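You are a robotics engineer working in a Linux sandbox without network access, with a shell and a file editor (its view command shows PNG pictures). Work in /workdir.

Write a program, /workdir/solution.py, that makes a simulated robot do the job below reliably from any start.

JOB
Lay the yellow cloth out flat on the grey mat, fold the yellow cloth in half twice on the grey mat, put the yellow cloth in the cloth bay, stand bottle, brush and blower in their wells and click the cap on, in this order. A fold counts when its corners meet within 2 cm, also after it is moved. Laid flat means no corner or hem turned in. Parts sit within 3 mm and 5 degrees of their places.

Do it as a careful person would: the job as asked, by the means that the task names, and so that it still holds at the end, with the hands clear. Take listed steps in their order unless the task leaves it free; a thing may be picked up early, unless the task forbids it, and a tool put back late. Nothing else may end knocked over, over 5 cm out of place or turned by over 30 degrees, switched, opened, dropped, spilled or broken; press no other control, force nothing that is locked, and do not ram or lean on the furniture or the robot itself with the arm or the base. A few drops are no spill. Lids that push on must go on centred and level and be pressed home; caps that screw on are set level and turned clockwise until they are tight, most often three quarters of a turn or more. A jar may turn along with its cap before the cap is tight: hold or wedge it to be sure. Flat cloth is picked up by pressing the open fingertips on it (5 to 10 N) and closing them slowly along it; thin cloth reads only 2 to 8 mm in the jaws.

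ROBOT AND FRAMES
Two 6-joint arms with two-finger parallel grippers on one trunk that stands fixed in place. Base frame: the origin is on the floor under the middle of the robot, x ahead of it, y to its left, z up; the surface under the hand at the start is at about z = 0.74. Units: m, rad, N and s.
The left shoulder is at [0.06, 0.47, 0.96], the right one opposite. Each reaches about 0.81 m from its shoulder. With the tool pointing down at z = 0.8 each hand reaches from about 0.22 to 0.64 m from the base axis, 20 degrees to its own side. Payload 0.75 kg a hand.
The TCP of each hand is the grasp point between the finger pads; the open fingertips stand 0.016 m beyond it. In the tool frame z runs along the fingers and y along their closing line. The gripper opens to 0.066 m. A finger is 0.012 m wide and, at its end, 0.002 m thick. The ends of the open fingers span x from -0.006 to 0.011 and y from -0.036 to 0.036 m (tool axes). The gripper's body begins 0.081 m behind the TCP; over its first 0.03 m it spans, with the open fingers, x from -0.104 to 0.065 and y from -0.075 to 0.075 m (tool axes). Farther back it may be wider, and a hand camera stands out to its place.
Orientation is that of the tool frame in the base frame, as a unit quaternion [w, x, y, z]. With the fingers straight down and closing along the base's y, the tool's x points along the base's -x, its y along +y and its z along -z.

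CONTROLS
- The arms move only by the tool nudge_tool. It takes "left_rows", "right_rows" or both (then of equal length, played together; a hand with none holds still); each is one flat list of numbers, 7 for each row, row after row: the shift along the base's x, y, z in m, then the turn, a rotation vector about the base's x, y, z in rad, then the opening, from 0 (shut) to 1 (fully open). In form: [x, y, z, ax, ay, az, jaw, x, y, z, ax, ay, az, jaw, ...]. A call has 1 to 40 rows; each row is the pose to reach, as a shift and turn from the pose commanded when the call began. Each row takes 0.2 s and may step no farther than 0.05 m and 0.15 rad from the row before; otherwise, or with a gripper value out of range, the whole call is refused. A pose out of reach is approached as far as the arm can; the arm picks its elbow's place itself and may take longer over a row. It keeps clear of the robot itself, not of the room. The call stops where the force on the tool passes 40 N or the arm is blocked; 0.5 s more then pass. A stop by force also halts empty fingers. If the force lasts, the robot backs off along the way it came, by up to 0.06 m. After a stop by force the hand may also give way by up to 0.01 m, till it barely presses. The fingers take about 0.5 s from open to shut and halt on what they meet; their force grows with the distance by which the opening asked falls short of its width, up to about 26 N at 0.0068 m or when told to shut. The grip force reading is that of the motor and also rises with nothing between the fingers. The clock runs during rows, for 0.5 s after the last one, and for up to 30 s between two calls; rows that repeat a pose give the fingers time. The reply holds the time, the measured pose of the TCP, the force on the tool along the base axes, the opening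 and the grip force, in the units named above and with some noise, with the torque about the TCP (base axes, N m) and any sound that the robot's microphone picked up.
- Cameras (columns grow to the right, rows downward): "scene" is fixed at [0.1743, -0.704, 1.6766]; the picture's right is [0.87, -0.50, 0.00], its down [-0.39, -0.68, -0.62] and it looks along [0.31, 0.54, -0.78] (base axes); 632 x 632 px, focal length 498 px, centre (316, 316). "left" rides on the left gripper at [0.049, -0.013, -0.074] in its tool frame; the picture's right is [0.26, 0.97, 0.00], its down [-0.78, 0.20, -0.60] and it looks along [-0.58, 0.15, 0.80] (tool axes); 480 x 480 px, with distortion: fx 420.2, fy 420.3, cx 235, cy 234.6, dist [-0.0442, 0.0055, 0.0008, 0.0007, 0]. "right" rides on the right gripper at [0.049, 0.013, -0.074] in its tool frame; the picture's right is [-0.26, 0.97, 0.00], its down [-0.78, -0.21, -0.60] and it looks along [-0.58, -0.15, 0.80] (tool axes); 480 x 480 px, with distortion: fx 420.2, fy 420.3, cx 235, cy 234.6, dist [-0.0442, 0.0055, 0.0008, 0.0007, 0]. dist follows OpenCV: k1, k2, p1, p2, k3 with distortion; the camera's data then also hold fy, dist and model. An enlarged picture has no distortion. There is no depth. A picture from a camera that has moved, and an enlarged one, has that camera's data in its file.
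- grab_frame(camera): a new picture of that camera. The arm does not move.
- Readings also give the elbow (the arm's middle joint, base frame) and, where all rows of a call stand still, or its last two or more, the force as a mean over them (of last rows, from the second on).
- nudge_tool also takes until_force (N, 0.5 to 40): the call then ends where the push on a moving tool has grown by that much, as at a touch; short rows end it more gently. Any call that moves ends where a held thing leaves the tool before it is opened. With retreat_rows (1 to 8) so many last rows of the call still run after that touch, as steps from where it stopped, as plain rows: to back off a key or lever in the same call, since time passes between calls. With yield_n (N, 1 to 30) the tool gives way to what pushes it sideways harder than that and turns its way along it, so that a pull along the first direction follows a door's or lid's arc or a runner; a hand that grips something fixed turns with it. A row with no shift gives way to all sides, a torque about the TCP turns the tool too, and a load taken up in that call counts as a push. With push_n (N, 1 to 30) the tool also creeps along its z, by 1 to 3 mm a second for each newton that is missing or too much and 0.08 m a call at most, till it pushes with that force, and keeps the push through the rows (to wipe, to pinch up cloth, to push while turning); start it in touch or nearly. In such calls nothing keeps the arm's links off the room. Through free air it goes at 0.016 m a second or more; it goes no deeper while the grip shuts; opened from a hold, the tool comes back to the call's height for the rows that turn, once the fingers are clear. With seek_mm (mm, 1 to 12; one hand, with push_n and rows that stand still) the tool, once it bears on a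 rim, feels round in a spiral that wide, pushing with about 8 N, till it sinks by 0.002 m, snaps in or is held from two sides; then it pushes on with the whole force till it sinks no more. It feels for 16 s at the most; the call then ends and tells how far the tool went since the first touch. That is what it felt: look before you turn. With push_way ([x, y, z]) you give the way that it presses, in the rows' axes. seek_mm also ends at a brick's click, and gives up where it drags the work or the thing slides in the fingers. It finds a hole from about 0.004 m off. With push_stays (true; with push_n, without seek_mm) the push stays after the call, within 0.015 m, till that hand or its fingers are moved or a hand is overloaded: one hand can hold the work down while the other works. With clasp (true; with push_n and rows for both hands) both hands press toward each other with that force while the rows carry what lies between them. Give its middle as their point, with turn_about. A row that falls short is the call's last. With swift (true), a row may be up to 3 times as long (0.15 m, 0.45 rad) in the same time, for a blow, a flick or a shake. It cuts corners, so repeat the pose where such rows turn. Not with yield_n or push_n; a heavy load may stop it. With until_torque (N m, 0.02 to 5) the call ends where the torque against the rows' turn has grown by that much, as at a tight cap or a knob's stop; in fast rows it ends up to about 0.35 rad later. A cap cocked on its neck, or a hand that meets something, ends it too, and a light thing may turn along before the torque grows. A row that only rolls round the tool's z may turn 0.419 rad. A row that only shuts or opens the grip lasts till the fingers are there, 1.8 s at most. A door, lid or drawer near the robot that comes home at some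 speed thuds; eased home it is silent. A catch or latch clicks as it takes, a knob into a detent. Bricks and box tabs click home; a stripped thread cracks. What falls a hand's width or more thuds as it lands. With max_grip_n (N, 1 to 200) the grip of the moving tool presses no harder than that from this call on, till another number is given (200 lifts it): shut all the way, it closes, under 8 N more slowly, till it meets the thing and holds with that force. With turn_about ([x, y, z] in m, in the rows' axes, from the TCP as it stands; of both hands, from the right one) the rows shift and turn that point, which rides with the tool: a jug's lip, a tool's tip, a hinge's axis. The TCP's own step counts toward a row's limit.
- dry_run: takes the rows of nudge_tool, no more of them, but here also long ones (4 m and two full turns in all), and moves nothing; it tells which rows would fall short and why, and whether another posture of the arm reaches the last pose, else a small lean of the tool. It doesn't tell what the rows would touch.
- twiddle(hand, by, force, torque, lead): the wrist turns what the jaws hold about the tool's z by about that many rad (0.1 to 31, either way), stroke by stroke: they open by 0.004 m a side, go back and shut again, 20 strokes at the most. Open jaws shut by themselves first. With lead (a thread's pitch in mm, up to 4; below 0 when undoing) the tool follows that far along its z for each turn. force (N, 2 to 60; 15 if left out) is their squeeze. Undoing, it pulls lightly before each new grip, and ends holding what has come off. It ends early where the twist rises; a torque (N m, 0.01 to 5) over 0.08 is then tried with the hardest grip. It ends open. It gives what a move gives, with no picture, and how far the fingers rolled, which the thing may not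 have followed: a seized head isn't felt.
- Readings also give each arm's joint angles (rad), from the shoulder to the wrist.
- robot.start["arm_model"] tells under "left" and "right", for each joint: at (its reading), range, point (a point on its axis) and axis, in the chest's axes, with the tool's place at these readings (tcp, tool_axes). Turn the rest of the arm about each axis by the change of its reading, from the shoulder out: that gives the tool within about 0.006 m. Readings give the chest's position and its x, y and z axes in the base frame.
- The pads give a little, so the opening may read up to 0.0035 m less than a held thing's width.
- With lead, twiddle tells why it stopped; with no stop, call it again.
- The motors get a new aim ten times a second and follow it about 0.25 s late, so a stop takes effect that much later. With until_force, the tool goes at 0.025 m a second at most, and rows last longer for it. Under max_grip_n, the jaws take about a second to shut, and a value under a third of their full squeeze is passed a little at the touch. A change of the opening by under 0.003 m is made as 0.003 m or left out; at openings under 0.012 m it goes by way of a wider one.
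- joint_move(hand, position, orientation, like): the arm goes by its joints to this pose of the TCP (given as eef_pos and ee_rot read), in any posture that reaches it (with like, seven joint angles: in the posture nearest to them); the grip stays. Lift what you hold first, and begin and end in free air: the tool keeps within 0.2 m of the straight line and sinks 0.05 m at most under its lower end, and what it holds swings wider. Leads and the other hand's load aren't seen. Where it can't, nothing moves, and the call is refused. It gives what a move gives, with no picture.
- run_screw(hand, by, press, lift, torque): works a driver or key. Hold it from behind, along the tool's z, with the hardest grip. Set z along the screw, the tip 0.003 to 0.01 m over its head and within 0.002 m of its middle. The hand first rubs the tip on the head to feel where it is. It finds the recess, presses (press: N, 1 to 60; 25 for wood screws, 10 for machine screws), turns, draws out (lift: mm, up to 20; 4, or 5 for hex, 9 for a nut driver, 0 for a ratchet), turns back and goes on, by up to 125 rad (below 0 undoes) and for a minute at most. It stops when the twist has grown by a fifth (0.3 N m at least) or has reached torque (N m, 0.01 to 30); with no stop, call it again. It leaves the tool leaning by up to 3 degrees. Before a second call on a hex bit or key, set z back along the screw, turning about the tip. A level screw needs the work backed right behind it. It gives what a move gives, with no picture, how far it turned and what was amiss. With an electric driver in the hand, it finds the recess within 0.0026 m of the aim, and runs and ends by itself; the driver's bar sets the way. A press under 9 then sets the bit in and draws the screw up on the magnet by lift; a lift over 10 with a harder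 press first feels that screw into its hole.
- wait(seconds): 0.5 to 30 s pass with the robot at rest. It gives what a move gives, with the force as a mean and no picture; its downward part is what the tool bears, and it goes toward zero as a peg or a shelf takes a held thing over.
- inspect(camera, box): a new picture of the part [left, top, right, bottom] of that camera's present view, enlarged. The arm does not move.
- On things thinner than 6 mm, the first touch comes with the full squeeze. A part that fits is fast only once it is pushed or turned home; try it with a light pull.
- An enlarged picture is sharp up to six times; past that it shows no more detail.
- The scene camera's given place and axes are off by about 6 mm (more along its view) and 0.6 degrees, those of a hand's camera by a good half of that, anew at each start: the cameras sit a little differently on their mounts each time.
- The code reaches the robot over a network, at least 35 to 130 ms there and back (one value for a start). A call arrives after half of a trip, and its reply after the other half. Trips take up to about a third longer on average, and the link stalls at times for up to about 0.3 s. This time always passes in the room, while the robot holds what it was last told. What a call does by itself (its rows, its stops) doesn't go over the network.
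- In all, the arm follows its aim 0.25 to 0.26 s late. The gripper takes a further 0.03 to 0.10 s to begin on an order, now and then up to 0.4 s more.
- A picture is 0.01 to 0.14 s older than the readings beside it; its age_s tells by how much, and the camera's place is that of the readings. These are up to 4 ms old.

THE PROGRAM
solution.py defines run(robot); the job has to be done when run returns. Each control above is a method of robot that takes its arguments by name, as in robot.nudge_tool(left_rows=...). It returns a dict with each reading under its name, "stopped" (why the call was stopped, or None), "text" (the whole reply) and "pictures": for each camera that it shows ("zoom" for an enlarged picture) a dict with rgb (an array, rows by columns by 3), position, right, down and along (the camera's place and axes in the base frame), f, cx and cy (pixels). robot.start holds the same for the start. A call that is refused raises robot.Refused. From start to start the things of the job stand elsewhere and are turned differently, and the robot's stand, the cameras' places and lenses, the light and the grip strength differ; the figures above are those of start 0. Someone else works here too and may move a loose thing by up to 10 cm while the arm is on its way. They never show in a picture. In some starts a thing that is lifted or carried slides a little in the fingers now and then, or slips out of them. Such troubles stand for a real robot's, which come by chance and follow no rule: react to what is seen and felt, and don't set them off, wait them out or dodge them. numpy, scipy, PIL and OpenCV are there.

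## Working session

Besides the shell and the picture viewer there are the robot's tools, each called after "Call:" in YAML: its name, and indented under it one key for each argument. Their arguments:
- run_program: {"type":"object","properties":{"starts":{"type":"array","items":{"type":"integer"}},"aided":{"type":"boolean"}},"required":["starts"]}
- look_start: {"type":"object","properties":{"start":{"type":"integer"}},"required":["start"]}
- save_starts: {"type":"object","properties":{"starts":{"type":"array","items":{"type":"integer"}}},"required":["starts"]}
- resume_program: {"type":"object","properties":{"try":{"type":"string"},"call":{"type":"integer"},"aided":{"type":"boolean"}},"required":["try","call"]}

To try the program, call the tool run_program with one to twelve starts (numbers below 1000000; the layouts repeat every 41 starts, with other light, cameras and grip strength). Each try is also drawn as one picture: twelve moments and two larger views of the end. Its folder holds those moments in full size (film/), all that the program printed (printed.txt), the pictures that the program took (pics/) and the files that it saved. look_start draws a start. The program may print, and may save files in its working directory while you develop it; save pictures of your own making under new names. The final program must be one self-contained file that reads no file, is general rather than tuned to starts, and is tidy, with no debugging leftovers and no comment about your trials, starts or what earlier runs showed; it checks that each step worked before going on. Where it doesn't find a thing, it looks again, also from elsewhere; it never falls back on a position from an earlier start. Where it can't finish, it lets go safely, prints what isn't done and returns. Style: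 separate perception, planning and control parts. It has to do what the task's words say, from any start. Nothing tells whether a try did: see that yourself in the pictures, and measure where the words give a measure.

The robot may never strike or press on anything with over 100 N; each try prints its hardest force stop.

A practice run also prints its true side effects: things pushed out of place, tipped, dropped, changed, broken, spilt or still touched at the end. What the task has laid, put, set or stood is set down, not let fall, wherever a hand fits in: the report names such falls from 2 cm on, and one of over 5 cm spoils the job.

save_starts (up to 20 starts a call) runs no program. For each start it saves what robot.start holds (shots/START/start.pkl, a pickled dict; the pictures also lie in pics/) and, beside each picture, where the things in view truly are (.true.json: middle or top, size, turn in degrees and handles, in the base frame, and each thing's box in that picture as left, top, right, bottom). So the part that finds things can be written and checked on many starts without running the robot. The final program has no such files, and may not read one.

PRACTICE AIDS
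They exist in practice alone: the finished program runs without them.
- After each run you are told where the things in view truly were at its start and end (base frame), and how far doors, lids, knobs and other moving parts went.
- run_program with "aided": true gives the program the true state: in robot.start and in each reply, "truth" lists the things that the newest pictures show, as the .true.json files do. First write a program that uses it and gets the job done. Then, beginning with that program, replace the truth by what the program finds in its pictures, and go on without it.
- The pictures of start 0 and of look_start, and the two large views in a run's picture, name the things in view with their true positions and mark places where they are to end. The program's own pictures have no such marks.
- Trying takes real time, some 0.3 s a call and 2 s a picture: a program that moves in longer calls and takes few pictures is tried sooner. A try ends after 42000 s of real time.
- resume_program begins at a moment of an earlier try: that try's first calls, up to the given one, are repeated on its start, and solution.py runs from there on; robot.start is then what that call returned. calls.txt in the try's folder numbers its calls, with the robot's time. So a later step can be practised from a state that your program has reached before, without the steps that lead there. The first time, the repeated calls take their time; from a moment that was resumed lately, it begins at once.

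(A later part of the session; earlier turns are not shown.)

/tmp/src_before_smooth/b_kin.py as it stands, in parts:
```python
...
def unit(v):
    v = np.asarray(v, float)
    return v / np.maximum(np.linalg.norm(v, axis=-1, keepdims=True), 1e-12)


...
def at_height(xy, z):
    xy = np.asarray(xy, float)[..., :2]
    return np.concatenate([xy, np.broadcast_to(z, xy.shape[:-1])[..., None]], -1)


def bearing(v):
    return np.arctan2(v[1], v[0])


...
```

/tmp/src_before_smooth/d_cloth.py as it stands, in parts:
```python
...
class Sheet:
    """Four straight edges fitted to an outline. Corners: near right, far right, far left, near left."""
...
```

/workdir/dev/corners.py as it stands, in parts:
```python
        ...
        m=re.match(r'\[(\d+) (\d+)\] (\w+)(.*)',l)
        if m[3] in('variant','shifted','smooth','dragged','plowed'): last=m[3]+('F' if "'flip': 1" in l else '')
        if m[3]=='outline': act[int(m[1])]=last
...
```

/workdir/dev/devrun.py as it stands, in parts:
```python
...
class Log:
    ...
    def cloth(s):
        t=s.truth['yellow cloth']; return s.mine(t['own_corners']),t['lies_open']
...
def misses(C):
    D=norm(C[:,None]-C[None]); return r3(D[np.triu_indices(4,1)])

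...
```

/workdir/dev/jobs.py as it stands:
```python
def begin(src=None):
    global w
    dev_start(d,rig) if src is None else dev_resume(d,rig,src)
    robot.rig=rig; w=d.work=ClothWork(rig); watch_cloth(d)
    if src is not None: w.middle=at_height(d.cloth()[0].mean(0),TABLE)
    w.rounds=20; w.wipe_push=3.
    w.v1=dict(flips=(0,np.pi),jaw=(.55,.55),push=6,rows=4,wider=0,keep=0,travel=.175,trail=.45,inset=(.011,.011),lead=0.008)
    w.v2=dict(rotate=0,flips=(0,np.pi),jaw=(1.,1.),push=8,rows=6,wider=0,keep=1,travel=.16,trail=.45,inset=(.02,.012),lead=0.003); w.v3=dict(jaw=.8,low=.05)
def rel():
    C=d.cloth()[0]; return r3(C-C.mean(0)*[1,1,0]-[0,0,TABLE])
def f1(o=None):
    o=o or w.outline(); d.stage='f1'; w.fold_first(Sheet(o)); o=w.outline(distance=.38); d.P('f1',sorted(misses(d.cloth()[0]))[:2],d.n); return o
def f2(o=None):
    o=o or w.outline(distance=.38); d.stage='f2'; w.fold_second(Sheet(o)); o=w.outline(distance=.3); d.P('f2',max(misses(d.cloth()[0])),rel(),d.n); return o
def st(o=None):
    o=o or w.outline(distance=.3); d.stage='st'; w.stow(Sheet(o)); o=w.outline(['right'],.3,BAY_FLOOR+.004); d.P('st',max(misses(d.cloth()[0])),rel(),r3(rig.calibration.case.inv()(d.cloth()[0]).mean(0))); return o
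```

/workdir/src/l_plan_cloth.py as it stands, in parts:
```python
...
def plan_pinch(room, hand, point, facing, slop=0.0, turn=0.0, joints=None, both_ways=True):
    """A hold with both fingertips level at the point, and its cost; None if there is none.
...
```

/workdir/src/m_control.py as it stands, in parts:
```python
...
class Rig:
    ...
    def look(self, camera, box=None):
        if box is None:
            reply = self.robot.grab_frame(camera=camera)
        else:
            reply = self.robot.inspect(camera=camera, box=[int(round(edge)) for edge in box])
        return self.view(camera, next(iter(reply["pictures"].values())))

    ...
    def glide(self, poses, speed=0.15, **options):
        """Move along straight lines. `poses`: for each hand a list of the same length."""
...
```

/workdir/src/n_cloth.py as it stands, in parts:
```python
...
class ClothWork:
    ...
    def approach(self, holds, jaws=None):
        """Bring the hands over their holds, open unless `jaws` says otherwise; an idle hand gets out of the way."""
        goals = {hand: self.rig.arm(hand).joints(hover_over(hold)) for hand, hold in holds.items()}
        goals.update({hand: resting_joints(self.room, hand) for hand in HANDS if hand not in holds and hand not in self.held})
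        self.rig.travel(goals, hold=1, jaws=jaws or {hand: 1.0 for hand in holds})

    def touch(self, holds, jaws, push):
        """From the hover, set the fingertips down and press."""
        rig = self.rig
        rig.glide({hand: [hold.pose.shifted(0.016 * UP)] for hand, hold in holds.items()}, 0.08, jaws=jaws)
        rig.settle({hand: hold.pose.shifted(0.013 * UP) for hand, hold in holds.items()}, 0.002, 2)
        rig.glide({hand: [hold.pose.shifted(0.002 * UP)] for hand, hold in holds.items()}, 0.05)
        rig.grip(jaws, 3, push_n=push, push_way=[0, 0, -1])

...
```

View /tmp/a.png

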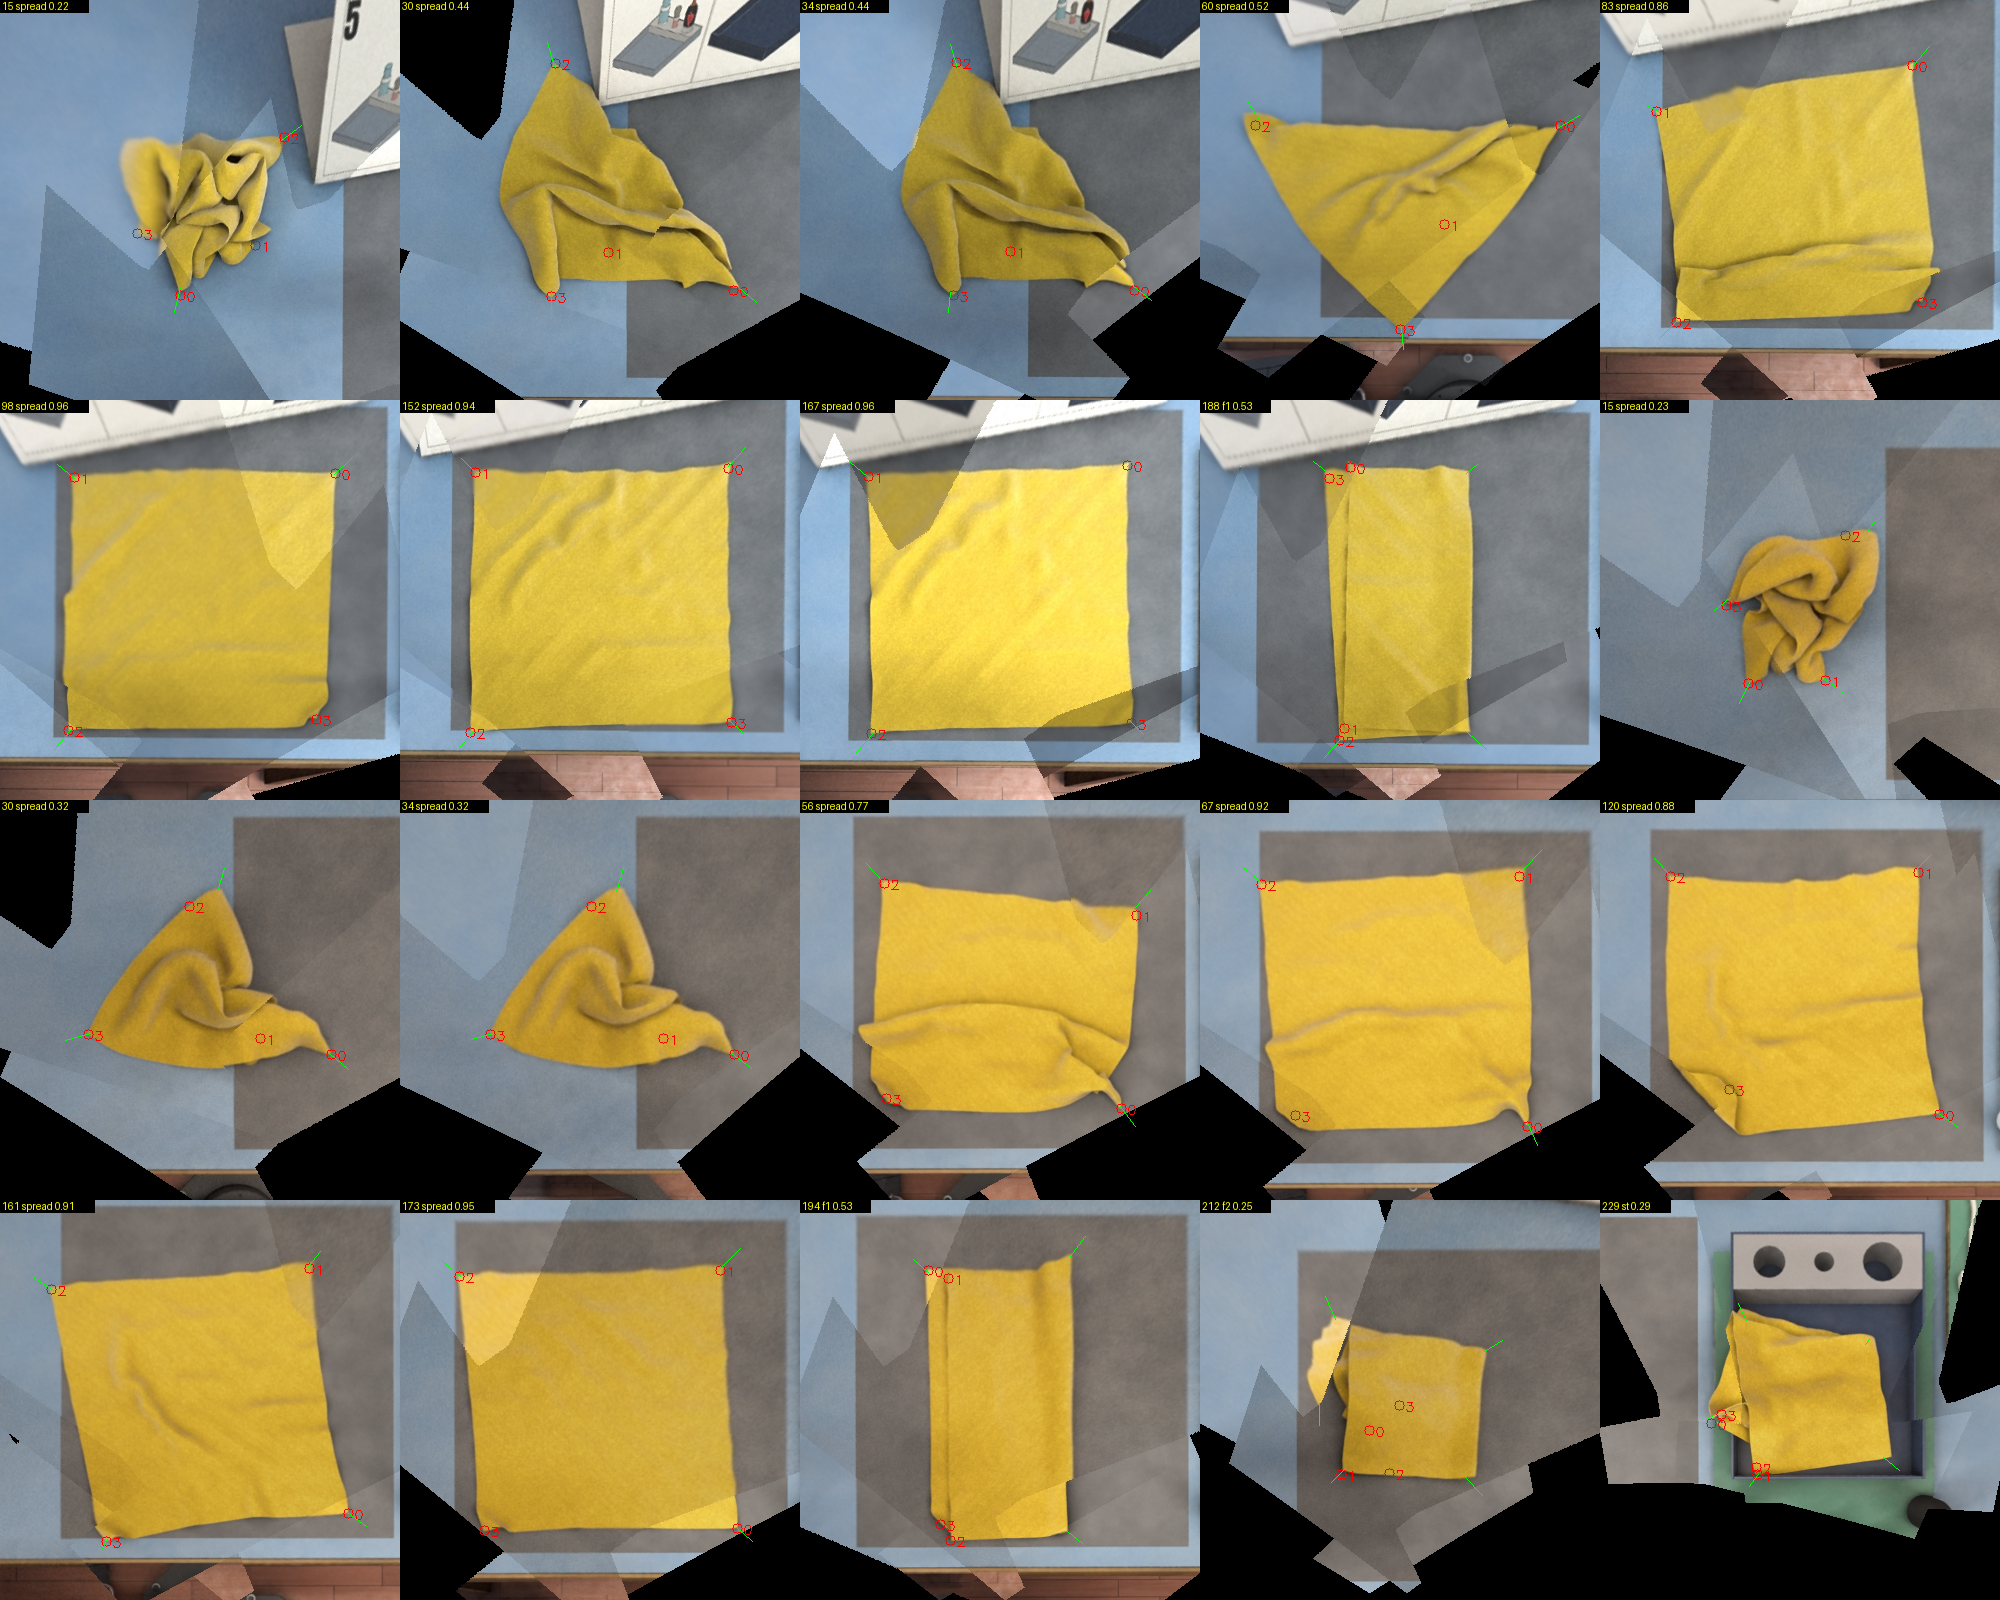

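```bash
cd /workdir; sed -i "s/^        if m\[3\] in('variant'/        if not m: continue\n        if m[3] in('variant'/" dev/corners.py; python dev/corners.py 029 /tmp/c.png 0.76 'variant|shifted' && ls -la /tmp/c.png
```

```text
-rw-r--r-- 1 agent agent 2345194 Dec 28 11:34 /tmp/c.png
```

View /tmp/c.png

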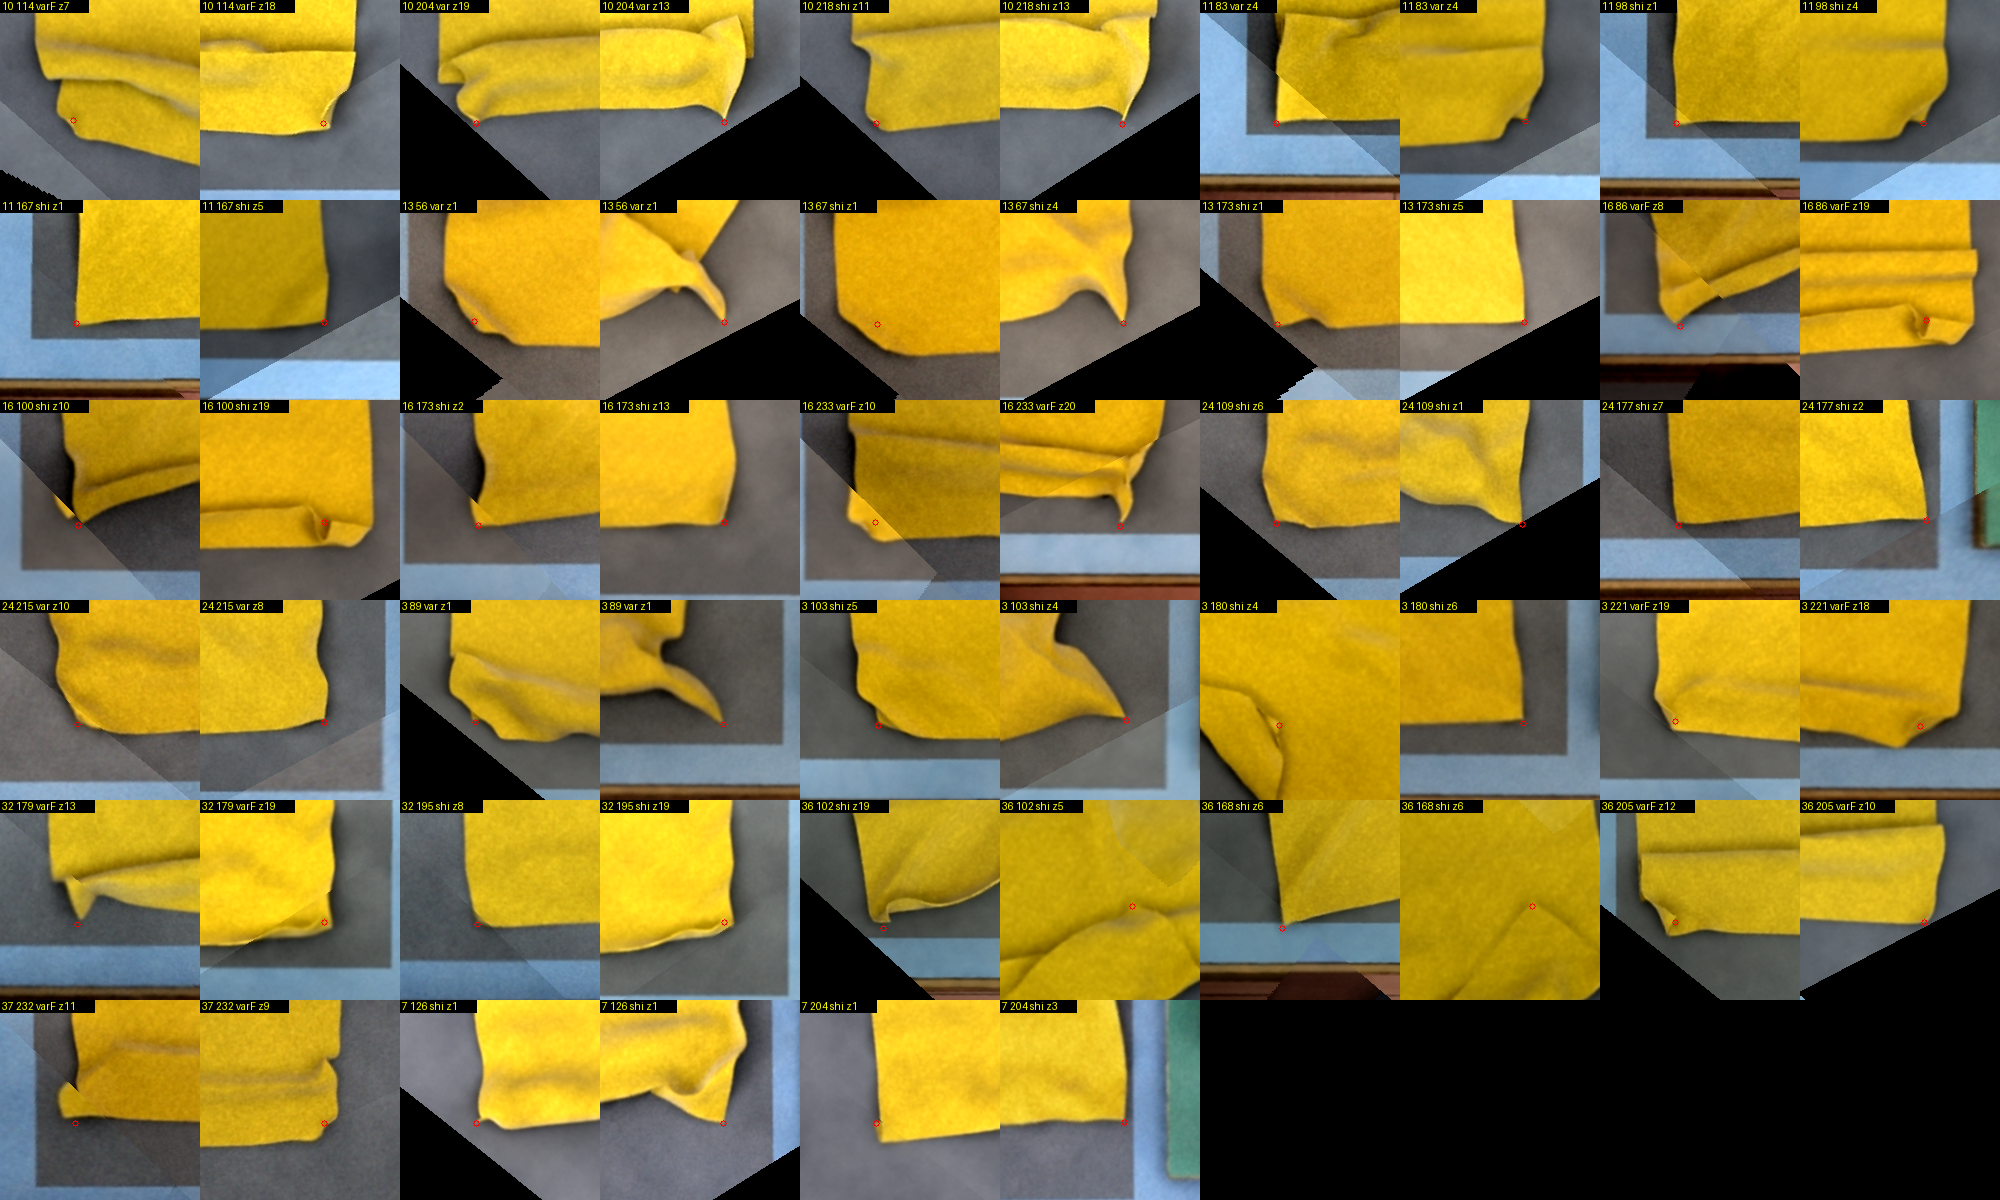

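```bash
cd /workdir; cat >> dev/jobs.py <<'E'
def stack(u,v):
    C=d.cloth()[0]; C=C[np.argsort(C[:,2])]; m=C.mean(0)
    return 'max %d'%max(misses(C)),'u',r3((C-m)@u),'v',r3((C-m)@v),'z',r3(C[:,2]-TABLE),'at',r3(m[:2])
def vjog(hand,goal,out,width=.024,push=3.,run=.04,dwell=2,speed=.03):
    """push the corners, pointing along out, back to goal"""
    end=at_height(goal,TABLE)-(width/2-.0055)*out; start=end+run*out
    h,_=plan_pinch(rig.room,hand,start,bearing(out)); jaw=width/JAW_SPAN
    w.approach({hand:h},{hand:jaw}); w.touch({hand:h},{hand:jaw},push)
    rig.glide({hand:[h.at(at_height(end,rig.tip(hand)[2])).pose]},speed,hold=dwell,push_n=push,push_way=[0,0,-1])
    d.P(' pushed',r3((rig.tip(hand)-end)@out),*stack(U,V)); rig.look(hand)
    rig.glide({hand:[h.at(end+.02*out+.004*UP).pose,h.at(end+.02*out+.05*UP).pose]},.06)
    d.P(' left',*stack(U,V)); rig.look(hand)
E
cat > queue/2_a.py <<'E'
begin(2); w.v2.update(lead=.002,rows=5); o=f2(); sh=Sheet(o); U,V=sh.ahead,sh.across; d.P('stack',*stack(U,V),d.n)
for deep in (0.002,.008):
    C=d.cloth()[0]; goal=((C@U).min()-deep)*U+((C@V).min()-deep)*V
    vjog('left',goal,unit(U+V))
E
```

```text
(no output)
```

Call:
resume_program:
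  try: "023_start2"
  call: 90
  aided: true

```text
start 2: the program ran to its end; ended at 188 s after 22 calls; force stops 0; side effects: none; picture: runs/030_start2/film.png
truly, at the start (base frame, m): yellow cloth middle [0.498, 0.123, 0.76], its own corners [[0.409, 0.2, 0.75], [0.433, 0.126, 0.741], [0.521, 0.012, 0.742], [0.519, 0.205, 0.752]], 24% lying open; cloth bay top [0.473, -0.47, 0.752], turned -90.0 degrees; screen cleaner bottle middle [0.323, -0.343, 0.799], turned 158.0 degrees; red vent brush middle [0.329, -0.498, 0.79], turned -90.0 degrees; black dust blower middle [0.329, -0.565, 0.798], turned -90.0 degrees; blue spray cap middle [0.329, -0.44, 0.762], turned -90.0 degrees; cleaning board middle [0.467, -0.47, 0.744], turned -90.0 degrees; blue cleaning case middle [0.502, -0.47, 0.762], turned -90.0 degrees; white lead plug middle [0.596, -0.643, 0.752], turned 0.0 degrees
truly, at the end (base frame, m): yellow cloth middle [0.454, -0.079, 0.746], its own corners [[0.545, -0.025, 0.742], [0.53, -0.004, 0.744], [0.499, 0.016, 0.741], [0.527, -0.011, 0.741]], 28% lying open; grey mat top [0.485, -0.12, 0.74], turned -90.0 degrees; cloth bay top [0.473, -0.47, 0.752], turned -90.0 degrees; screen cleaner bottle middle [0.323, -0.343, 0.799], turned 158.0 degrees; red vent brush middle [0.329, -0.498, 0.79], turned -90.0 degrees; black dust blower middle [0.329, -0.565, 0.798], turned -90.0 degrees; blue spray cap middle [0.329, -0.44, 0.762], turned -90.0 degrees; cleaning board middle [0.467, -0.47, 0.744], turned -90.0 degrees; blue cleaning case middle [0.502, -0.47, 0.762], turned -90.0 degrees
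/workdir/queue/2_a.py 11:59:07
[188] f2 62 [[20, -19, 2], [5, 2, 4], [-26, 22, 1], [2, -5, 1]] 22
[188] stack max 62 u [2, -25, 19, 5] v [-5, 23, -20, 2] z [1, 1, 2, 4] at [528, -6] 22
[188] ERR [('job.py', 4), ('jobs.py', 23)] TypeError('cannot unpack non-iterable NoneType object')
real 421
```

```bash
cd /workdir; ls; wc -l src/*.py dev/*.py; ls queue; tail -30 runs/030_start2/log.txt
```

```text
dev
pics
queue
runs
shots
solution.py
src
start0
    45 src/a_head.py
   174 src/b_kin.py
   457 src/c_calib.py
   164 src/d_cloth.py
   151 src/k_plan.py
   233 src/l_plan_cloth.py
   206 src/m_control.py
   393 src/n_cloth.py
   103 dev/base.py
    22 dev/corners.py
   116 dev/devrun.py
    92 dev/edges.py
   191 dev/exp.py
    28 dev/jobs.py
    21 dev/lib.py
    52 dev/mock.py
    16 dev/montage.py
     6 dev/pics.py
    14 dev/runner.py
    29 dev/sheet.py
     5 dev/show.py
    17 dev/summ.py
    16 dev/t_c.py
    17 dev/t_cal.py
    23 dev/t_cloth.py
    19 dev/t_f1.py
     8 dev/t_f2.py
    12 dev/t_find.py
    57 dev/t_fing.py
    20 dev/t_fit.py
    43 dev/t_geo.py
    23 dev/t_kin.py
    46 dev/t_kin2.py
    28 dev/t_kin3.py
    19 dev/t_rel.py
    23 dev/t_sag.py
    12 dev/t_sq.py
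    19 dev/vis.py
  2920 total
2_a.py.taken
all.py
[6 152] outline area 0.49 ([[628, -47, 741], [619, -37, 745], [309, -14, 749], [311, -23, 741]], 0.48) [((0.71), 3, 131), ((1.0), 0, 133), ((0.5), 3, 3)]
[6 152]    sheet [311, 151, 320, 150] ragged 13 blunt [2, 2, 14, 8] true sides [14, 311, 12, 318]
[7 157] pinch {'l': ([470, -38, 740], (-1.62), (0.7), 1.0), 'r': ([464, -156, 740], (-1.62), (0.0), 1.0)} ([[628, -47, 741], [619, -37, 745], [309, -14, 749], [311, -23, 741]], 0.48)
[12 170] pinched {'l': (1, 124, [475, -43, 743], 0.0047), 'r': (1, 176, [470, -152, 745], 0.0043)} ([[608, -40, 741], [598, -30, 745], [344, -12, 747], [342, -24, 741]], 0.41)
[14 175] carried {'l': (1, 122, [578, -25, 908], 0.0035), 'r': (1, 178, [574, -140, 907], 0.0027)} ([[596, -30, 765], [597, -9, 788], [556, 3, 787], [573, -9, 774]], 0.08)
[15 176] hang {'l': (1, 121, [578, -25, 907], 0.0035), 'r': (1, 177, [575, -140, 907], 0.0027)} ([[591, -30, 765], [593, -9, 788], [555, 4, 787], [571, -10, 774]], 0.08)
[17 180] carried {'l': (2, 103, [416, -22, 750], 0.0035), 'r': (3, 176, [420, -135, 750], 0.0027)} ([[557, -19, 742], [541, 2, 743], [510, 20, 741], [540, -6, 741]], 0.25)
[19 183] released ([[551, -26, 742], [536, -5, 744], [505, 15, 741], [533, -12, 741]], 0.28)
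[22 188] outline area 0.28 ([[548, -25, 742], [533, -4, 744], [502, 15, 741], [530, -11, 741]], 0.28) [((1.0), 0, 138), ((0.21), 1, 2)]
[22 188]    sheet [173, 180, 153, 163] ragged 18 blunt [19, 3, 19, 8] true sides [26, 37, 39, 23]
[22 188] f2 62 [[20, -19, 2], [5, 2, 4], [-26, 22, 1], [2, -5, 1]] 22
[22 188] stack max 62 u [2, -25, 19, 5] v [-5, 23, -20, 2] z [1, 1, 2, 4] at [528, -6] 22
[22 188] ERR [('job.py', 4), ('jobs.py', 23)] TypeError('cannot unpack non-iterable NoneType object')
```

```bash
cd /workdir; cat src/a_head.py src/b_kin.py
```

```text
"""Pack the screen cleaning kit: spread and fold the cloth, stow it, stand the parts, click the cap on.

The file has five parts: the known shapes, kinematics, perception, planning, and control with the job itself.
All poses are true poses in a frame whose table top is z = TABLE; the arms' readings are mapped into it by a
calibration that the program makes from its own pictures.
"""
from copy import copy
from itertools import islice, permutations, product, tee

import cv2
import numpy as np
from scipy import ndimage
from scipy.optimize import least_squares
from scipy.spatial.transform import Rotation

HANDS = ("left", "right")
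UP = np.array([0.0, 0.0, 1.0])

# ======================================================================================================
# Known shapes (m)
# ======================================================================================================
TABLE = 0.74
BOARD_TOP = 0.748
BAY_FLOOR = 0.752
CASE_TOP = 0.776
MAT_HALF = 0.2
CLOTH_SIDE = 0.315
LEAFLET_HALF, LEAFLET_LEAN, LEAFLET_TOP = 0.21, 0.35, TABLE + 0.27
PLATFORM_FRONT, PLATFORM_TOP = 0.21, 0.835  # the robot's own platform
# In the case's frame the origin is the middle of the cloth bay and x points to the wells.
BOARD_BOX = (-0.176, 0.164, -0.13, 0.13)
CASE_BOX = (-0.102, 0.160, -0.103, 0.103)
BAY_HALF = 0.099
BLOCK_BOX = (0.099, 0.157, -0.1, 0.1)
WELLS = {"bottle": (0.128, 0.062, 0.0168), "brush": (0.128, 0.004, 0.0103), "blower": (0.128, -0.058, 0.0208)}

JAW_SPAN = 0.066
TIP = np.array([0.004, 0.0, 0.016])  # middle of the fingertips in the tool frame
# Outline of the open +y finger as its camera sees it: inner edge, tip, outer edge.
FINGER = np.array([[-0.0211, 0.0379, -0.0455], [-0.0002, 0.0323, 0.0143], [0.0094, 0.0323, 0.0143],
                   [0.0094, 0.0347, 0.0143], [0.0186, 0.0533, -0.0305]])


class Failed(Exception):
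    """A step could not be done."""
# ======================================================================================================
# Geometry and kinematics
# ======================================================================================================
SHOULDER = {"left": np.array([0.06, 0.47, 0.96]), "right": np.array([0.06, -0.47, 0.96])}
SIDE = {"left": -1.0, "right": 1.0}
UPPER_ARM = np.array([0.0595, 0.0, 0.3])
FOREARM = 0.3
WRIST_TO_TCP = 0.1997
JOINT_LOW = np.array([-2.9, -1.7, 0.33, -2.9, -1.75, -2.93])
JOINT_HIGH = np.array([2.9, 1.17, 2.95, 2.9, 2.13, 2.93])
EASY_POSTURE = np.array([0.0, 0.0, 1.5, 0.0, 1.5, 0.0])


def unit(v):
    v = np.asarray(v, float)
    return v / np.maximum(np.linalg.norm(v, axis=-1, keepdims=True), 1e-12)


def norm(v):
    return np.linalg.norm(v, axis=-1)


def at_height(xy, z):
    xy = np.asarray(xy, float)[..., :2]
    return np.concatenate([xy, np.broadcast_to(z, xy.shape[:-1])[..., None]], -1)


def bearing(v):
    return np.arctan2(v[1], v[0])


def heading(angle):
    return np.array([np.cos(angle), np.sin(angle), 0.0])


def wrap(angle, period=2 * np.pi):
    return (angle + period / 2) % period - period / 2


def rot_y(a):
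    c, s = np.cos(a), np.sin(a)
    return np.array([[c, 0, s], [0, 1.0, 0], [-s, 0, c]])


def rot_z(a):
    c, s = np.cos(a), np.sin(a)
    return np.array([[c, -s, 0], [s, c, 0], [0, 0, 1.0]])


def rot_exp(v):
    return cv2.Rodrigues(np.asarray(v, float))[0]


def rot_log(r):
    return Rotation.from_matrix(r).as_rotvec()


class Pose:
    """A place p and a turn r (columns: the frame's axes)."""

    def __init__(self, p, r):
        self.p, self.r = np.asarray(p, float), np.asarray(r, float)

    def __matmul__(self, other):
        return Pose(self.p + self.r @ other.p, self.r @ other.r)

    def __call__(self, points):
        return np.asarray(points) @ self.r.T + self.p

    def inv(self):
        return Pose(-self.p @ self.r, self.r.T)

    def shifted(self, by):
        return Pose(self.p + by, self.r)

    def towards(self, other, t):
        return Pose(self.p + t * (other.p - self.p), rot_exp(t * rot_log(other.r @ self.r.T)) @ self.r)

    def gap(self, other):
        """Distance and angle to another pose."""
        cosine = (np.trace(other.r @ self.r.T) - 1) / 2
        return norm(other.p - self.p), np.arccos(np.clip(cosine, -1, 1))


def camera_mount(hand):
    side = SIDE[hand]
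    axes = np.array([[-0.256 * side, 0.9667, 0.0], [-0.7756, -0.2055 * side, -0.5968],
                     [-0.577, -0.1527 * side, 0.8024]]).T
    return Pose([0.0487, 0.0129 * side, -0.0737], Rotation.from_matrix(axes).as_matrix())


CAMERA_MOUNT = {hand: camera_mount(hand) for hand in HANDS}


def tool_turn(facing, tilt=0.0, roll=0.0):
    """Fingers down and closing across the bearing `facing`, then tilted that way and rolled."""
    return rot_z(facing) @ rot_y(np.pi - tilt) @ rot_z(-roll)


def arm_frames(hand, q):
    """Joint axes, a point on each axis, and the tool's pose for the six joint angles q."""
    shoulder = SHOULDER[hand]
    waist = rot_z(q[0])
    upper = waist @ rot_y(q[1])
    elbow = shoulder + upper @ UPPER_ARM
    fore = upper @ rot_y(q[2])
    wrist = elbow + FOREARM * fore[:, 2]
    rolled = fore @ rot_z(q[3])
    tool = rolled @ rot_y(q[4]) @ rot_z(q[5])
    axes = np.array([UP, waist[:, 1], waist[:, 1], fore[:, 2], rolled[:, 1], tool[:, 2]])
    points = np.array([shoulder, shoulder, elbow, wrist, wrist, wrist])
    return axes, points, Pose(wrist + WRIST_TO_TCP * tool[:, 2], tool)


def forward(hand, q):
    return arm_frames(hand, q)[2]


def inverse(hand, pose, like):
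    """The elbow-up joint angles for a tool pose that lie nearest to `like`, or None."""
    wrist = pose.p - WRIST_TO_TCP * pose.r[:, 2] - SHOULDER[hand]
    upper, crank = norm(UPPER_ARM), np.arctan2(UPPER_ARM[0], UPPER_ARM[2])
    cosine = (wrist @ wrist - upper ** 2 - FOREARM ** 2) / (2 * upper * FOREARM)
    if abs(cosine) > 1:
        return None
    bend = np.arccos(cosine)
    lean = np.arctan2(np.hypot(*wrist[:2]), wrist[2]) - np.arctan2(FOREARM * np.sin(bend), upper + FOREARM * cosine)
    arm = [bearing(wrist), lean - crank, bend + crank]
    m = (rot_z(arm[0]) @ rot_y(lean + bend)).T @ pose.r
    options = [np.array(arm + [np.arctan2(s * m[1, 2], s * m[0, 2]), s * np.arccos(np.clip(m[2, 2], -1, 1)),
                               np.arctan2(s * m[2, 1], -s * m[2, 0])]) for s in (1, -1)]
    return min(options, key=lambda q: np.abs(q - like).sum())


def within_limits(q):
    return q is not None and bool(np.all(q >= JOINT_LOW) and np.all(q <= JOINT_HIGH))


def servo_lead(hand, q):
    """How far each joint's aim must lead it: the sag under gravity, and the friction's half width."""
    axes, points, tool = arm_frames(hand, q)
    shoulder, elbow, wrist = points[0], points[2], points[3]
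    masses = [(0.79, shoulder + 0.68 * (elbow - shoulder), 1), (0.73, elbow + 0.62 * (wrist - elbow), 2),
              (0.82, wrist + 0.096 * tool.r[:, 2], 4)]
    load = np.zeros(6)
    for mass, centre, last in masses:
        levers = (centre - points)[:last + 1]
        load[:last + 1] += 9.81 * mass * (axes[:last + 1, 1] * levers[:, 0] - axes[:last + 1, 0] * levers[:, 1])
    sag = -1e-3 * np.array([0, 3.1, 1.5, 10.0, 5.0, 0]) * load
    friction = 1e-3 * (np.array([2.5, 7.0, 7.0, 4.5, 5.0, 4.5]) + np.array([0, 1.6, 0, 0, 0, 0]) * np.abs(load))
    return sag, friction


class ArmModel:
    """One arm with the errors of its readings: base shift and turn, joint zeros, camera shift and turn."""
    PRIOR = np.array([0.005] * 3 + [0.008] * 3 + [0.04, 0.015, 0.015, 0.08, 0.03, 0.05] + [0.0035] * 3 + [0.004] * 3)

    def __init__(self, hand, errors):
        self.hand = hand
        turn = rot_exp(errors[3:6])
        self.base = Pose(SHOULDER[hand] + errors[:3] - turn @ SHOULDER[hand], turn)
        self.zeros = errors[6:12]
        self.mount = Pose(CAMERA_MOUNT[hand].p + errors[12:15], CAMERA_MOUNT[hand].r @ rot_exp(errors[15:18]))

    def tool(self, q):
        return self.base @ forward(self.hand, q + self.zeros)

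    def true_tool(self, q, read):
        return self.tool(q) @ forward(self.hand, q).inv() @ read

    def joints(self, pose, like=EASY_POSTURE):
        """The joint readings at which the tool truly has this pose, or None if it is out of reach."""
        q = inverse(self.hand, self.base.inv() @ pose, like)
        return q - self.zeros if q is not None and within_limits(q - self.zeros) else None
```

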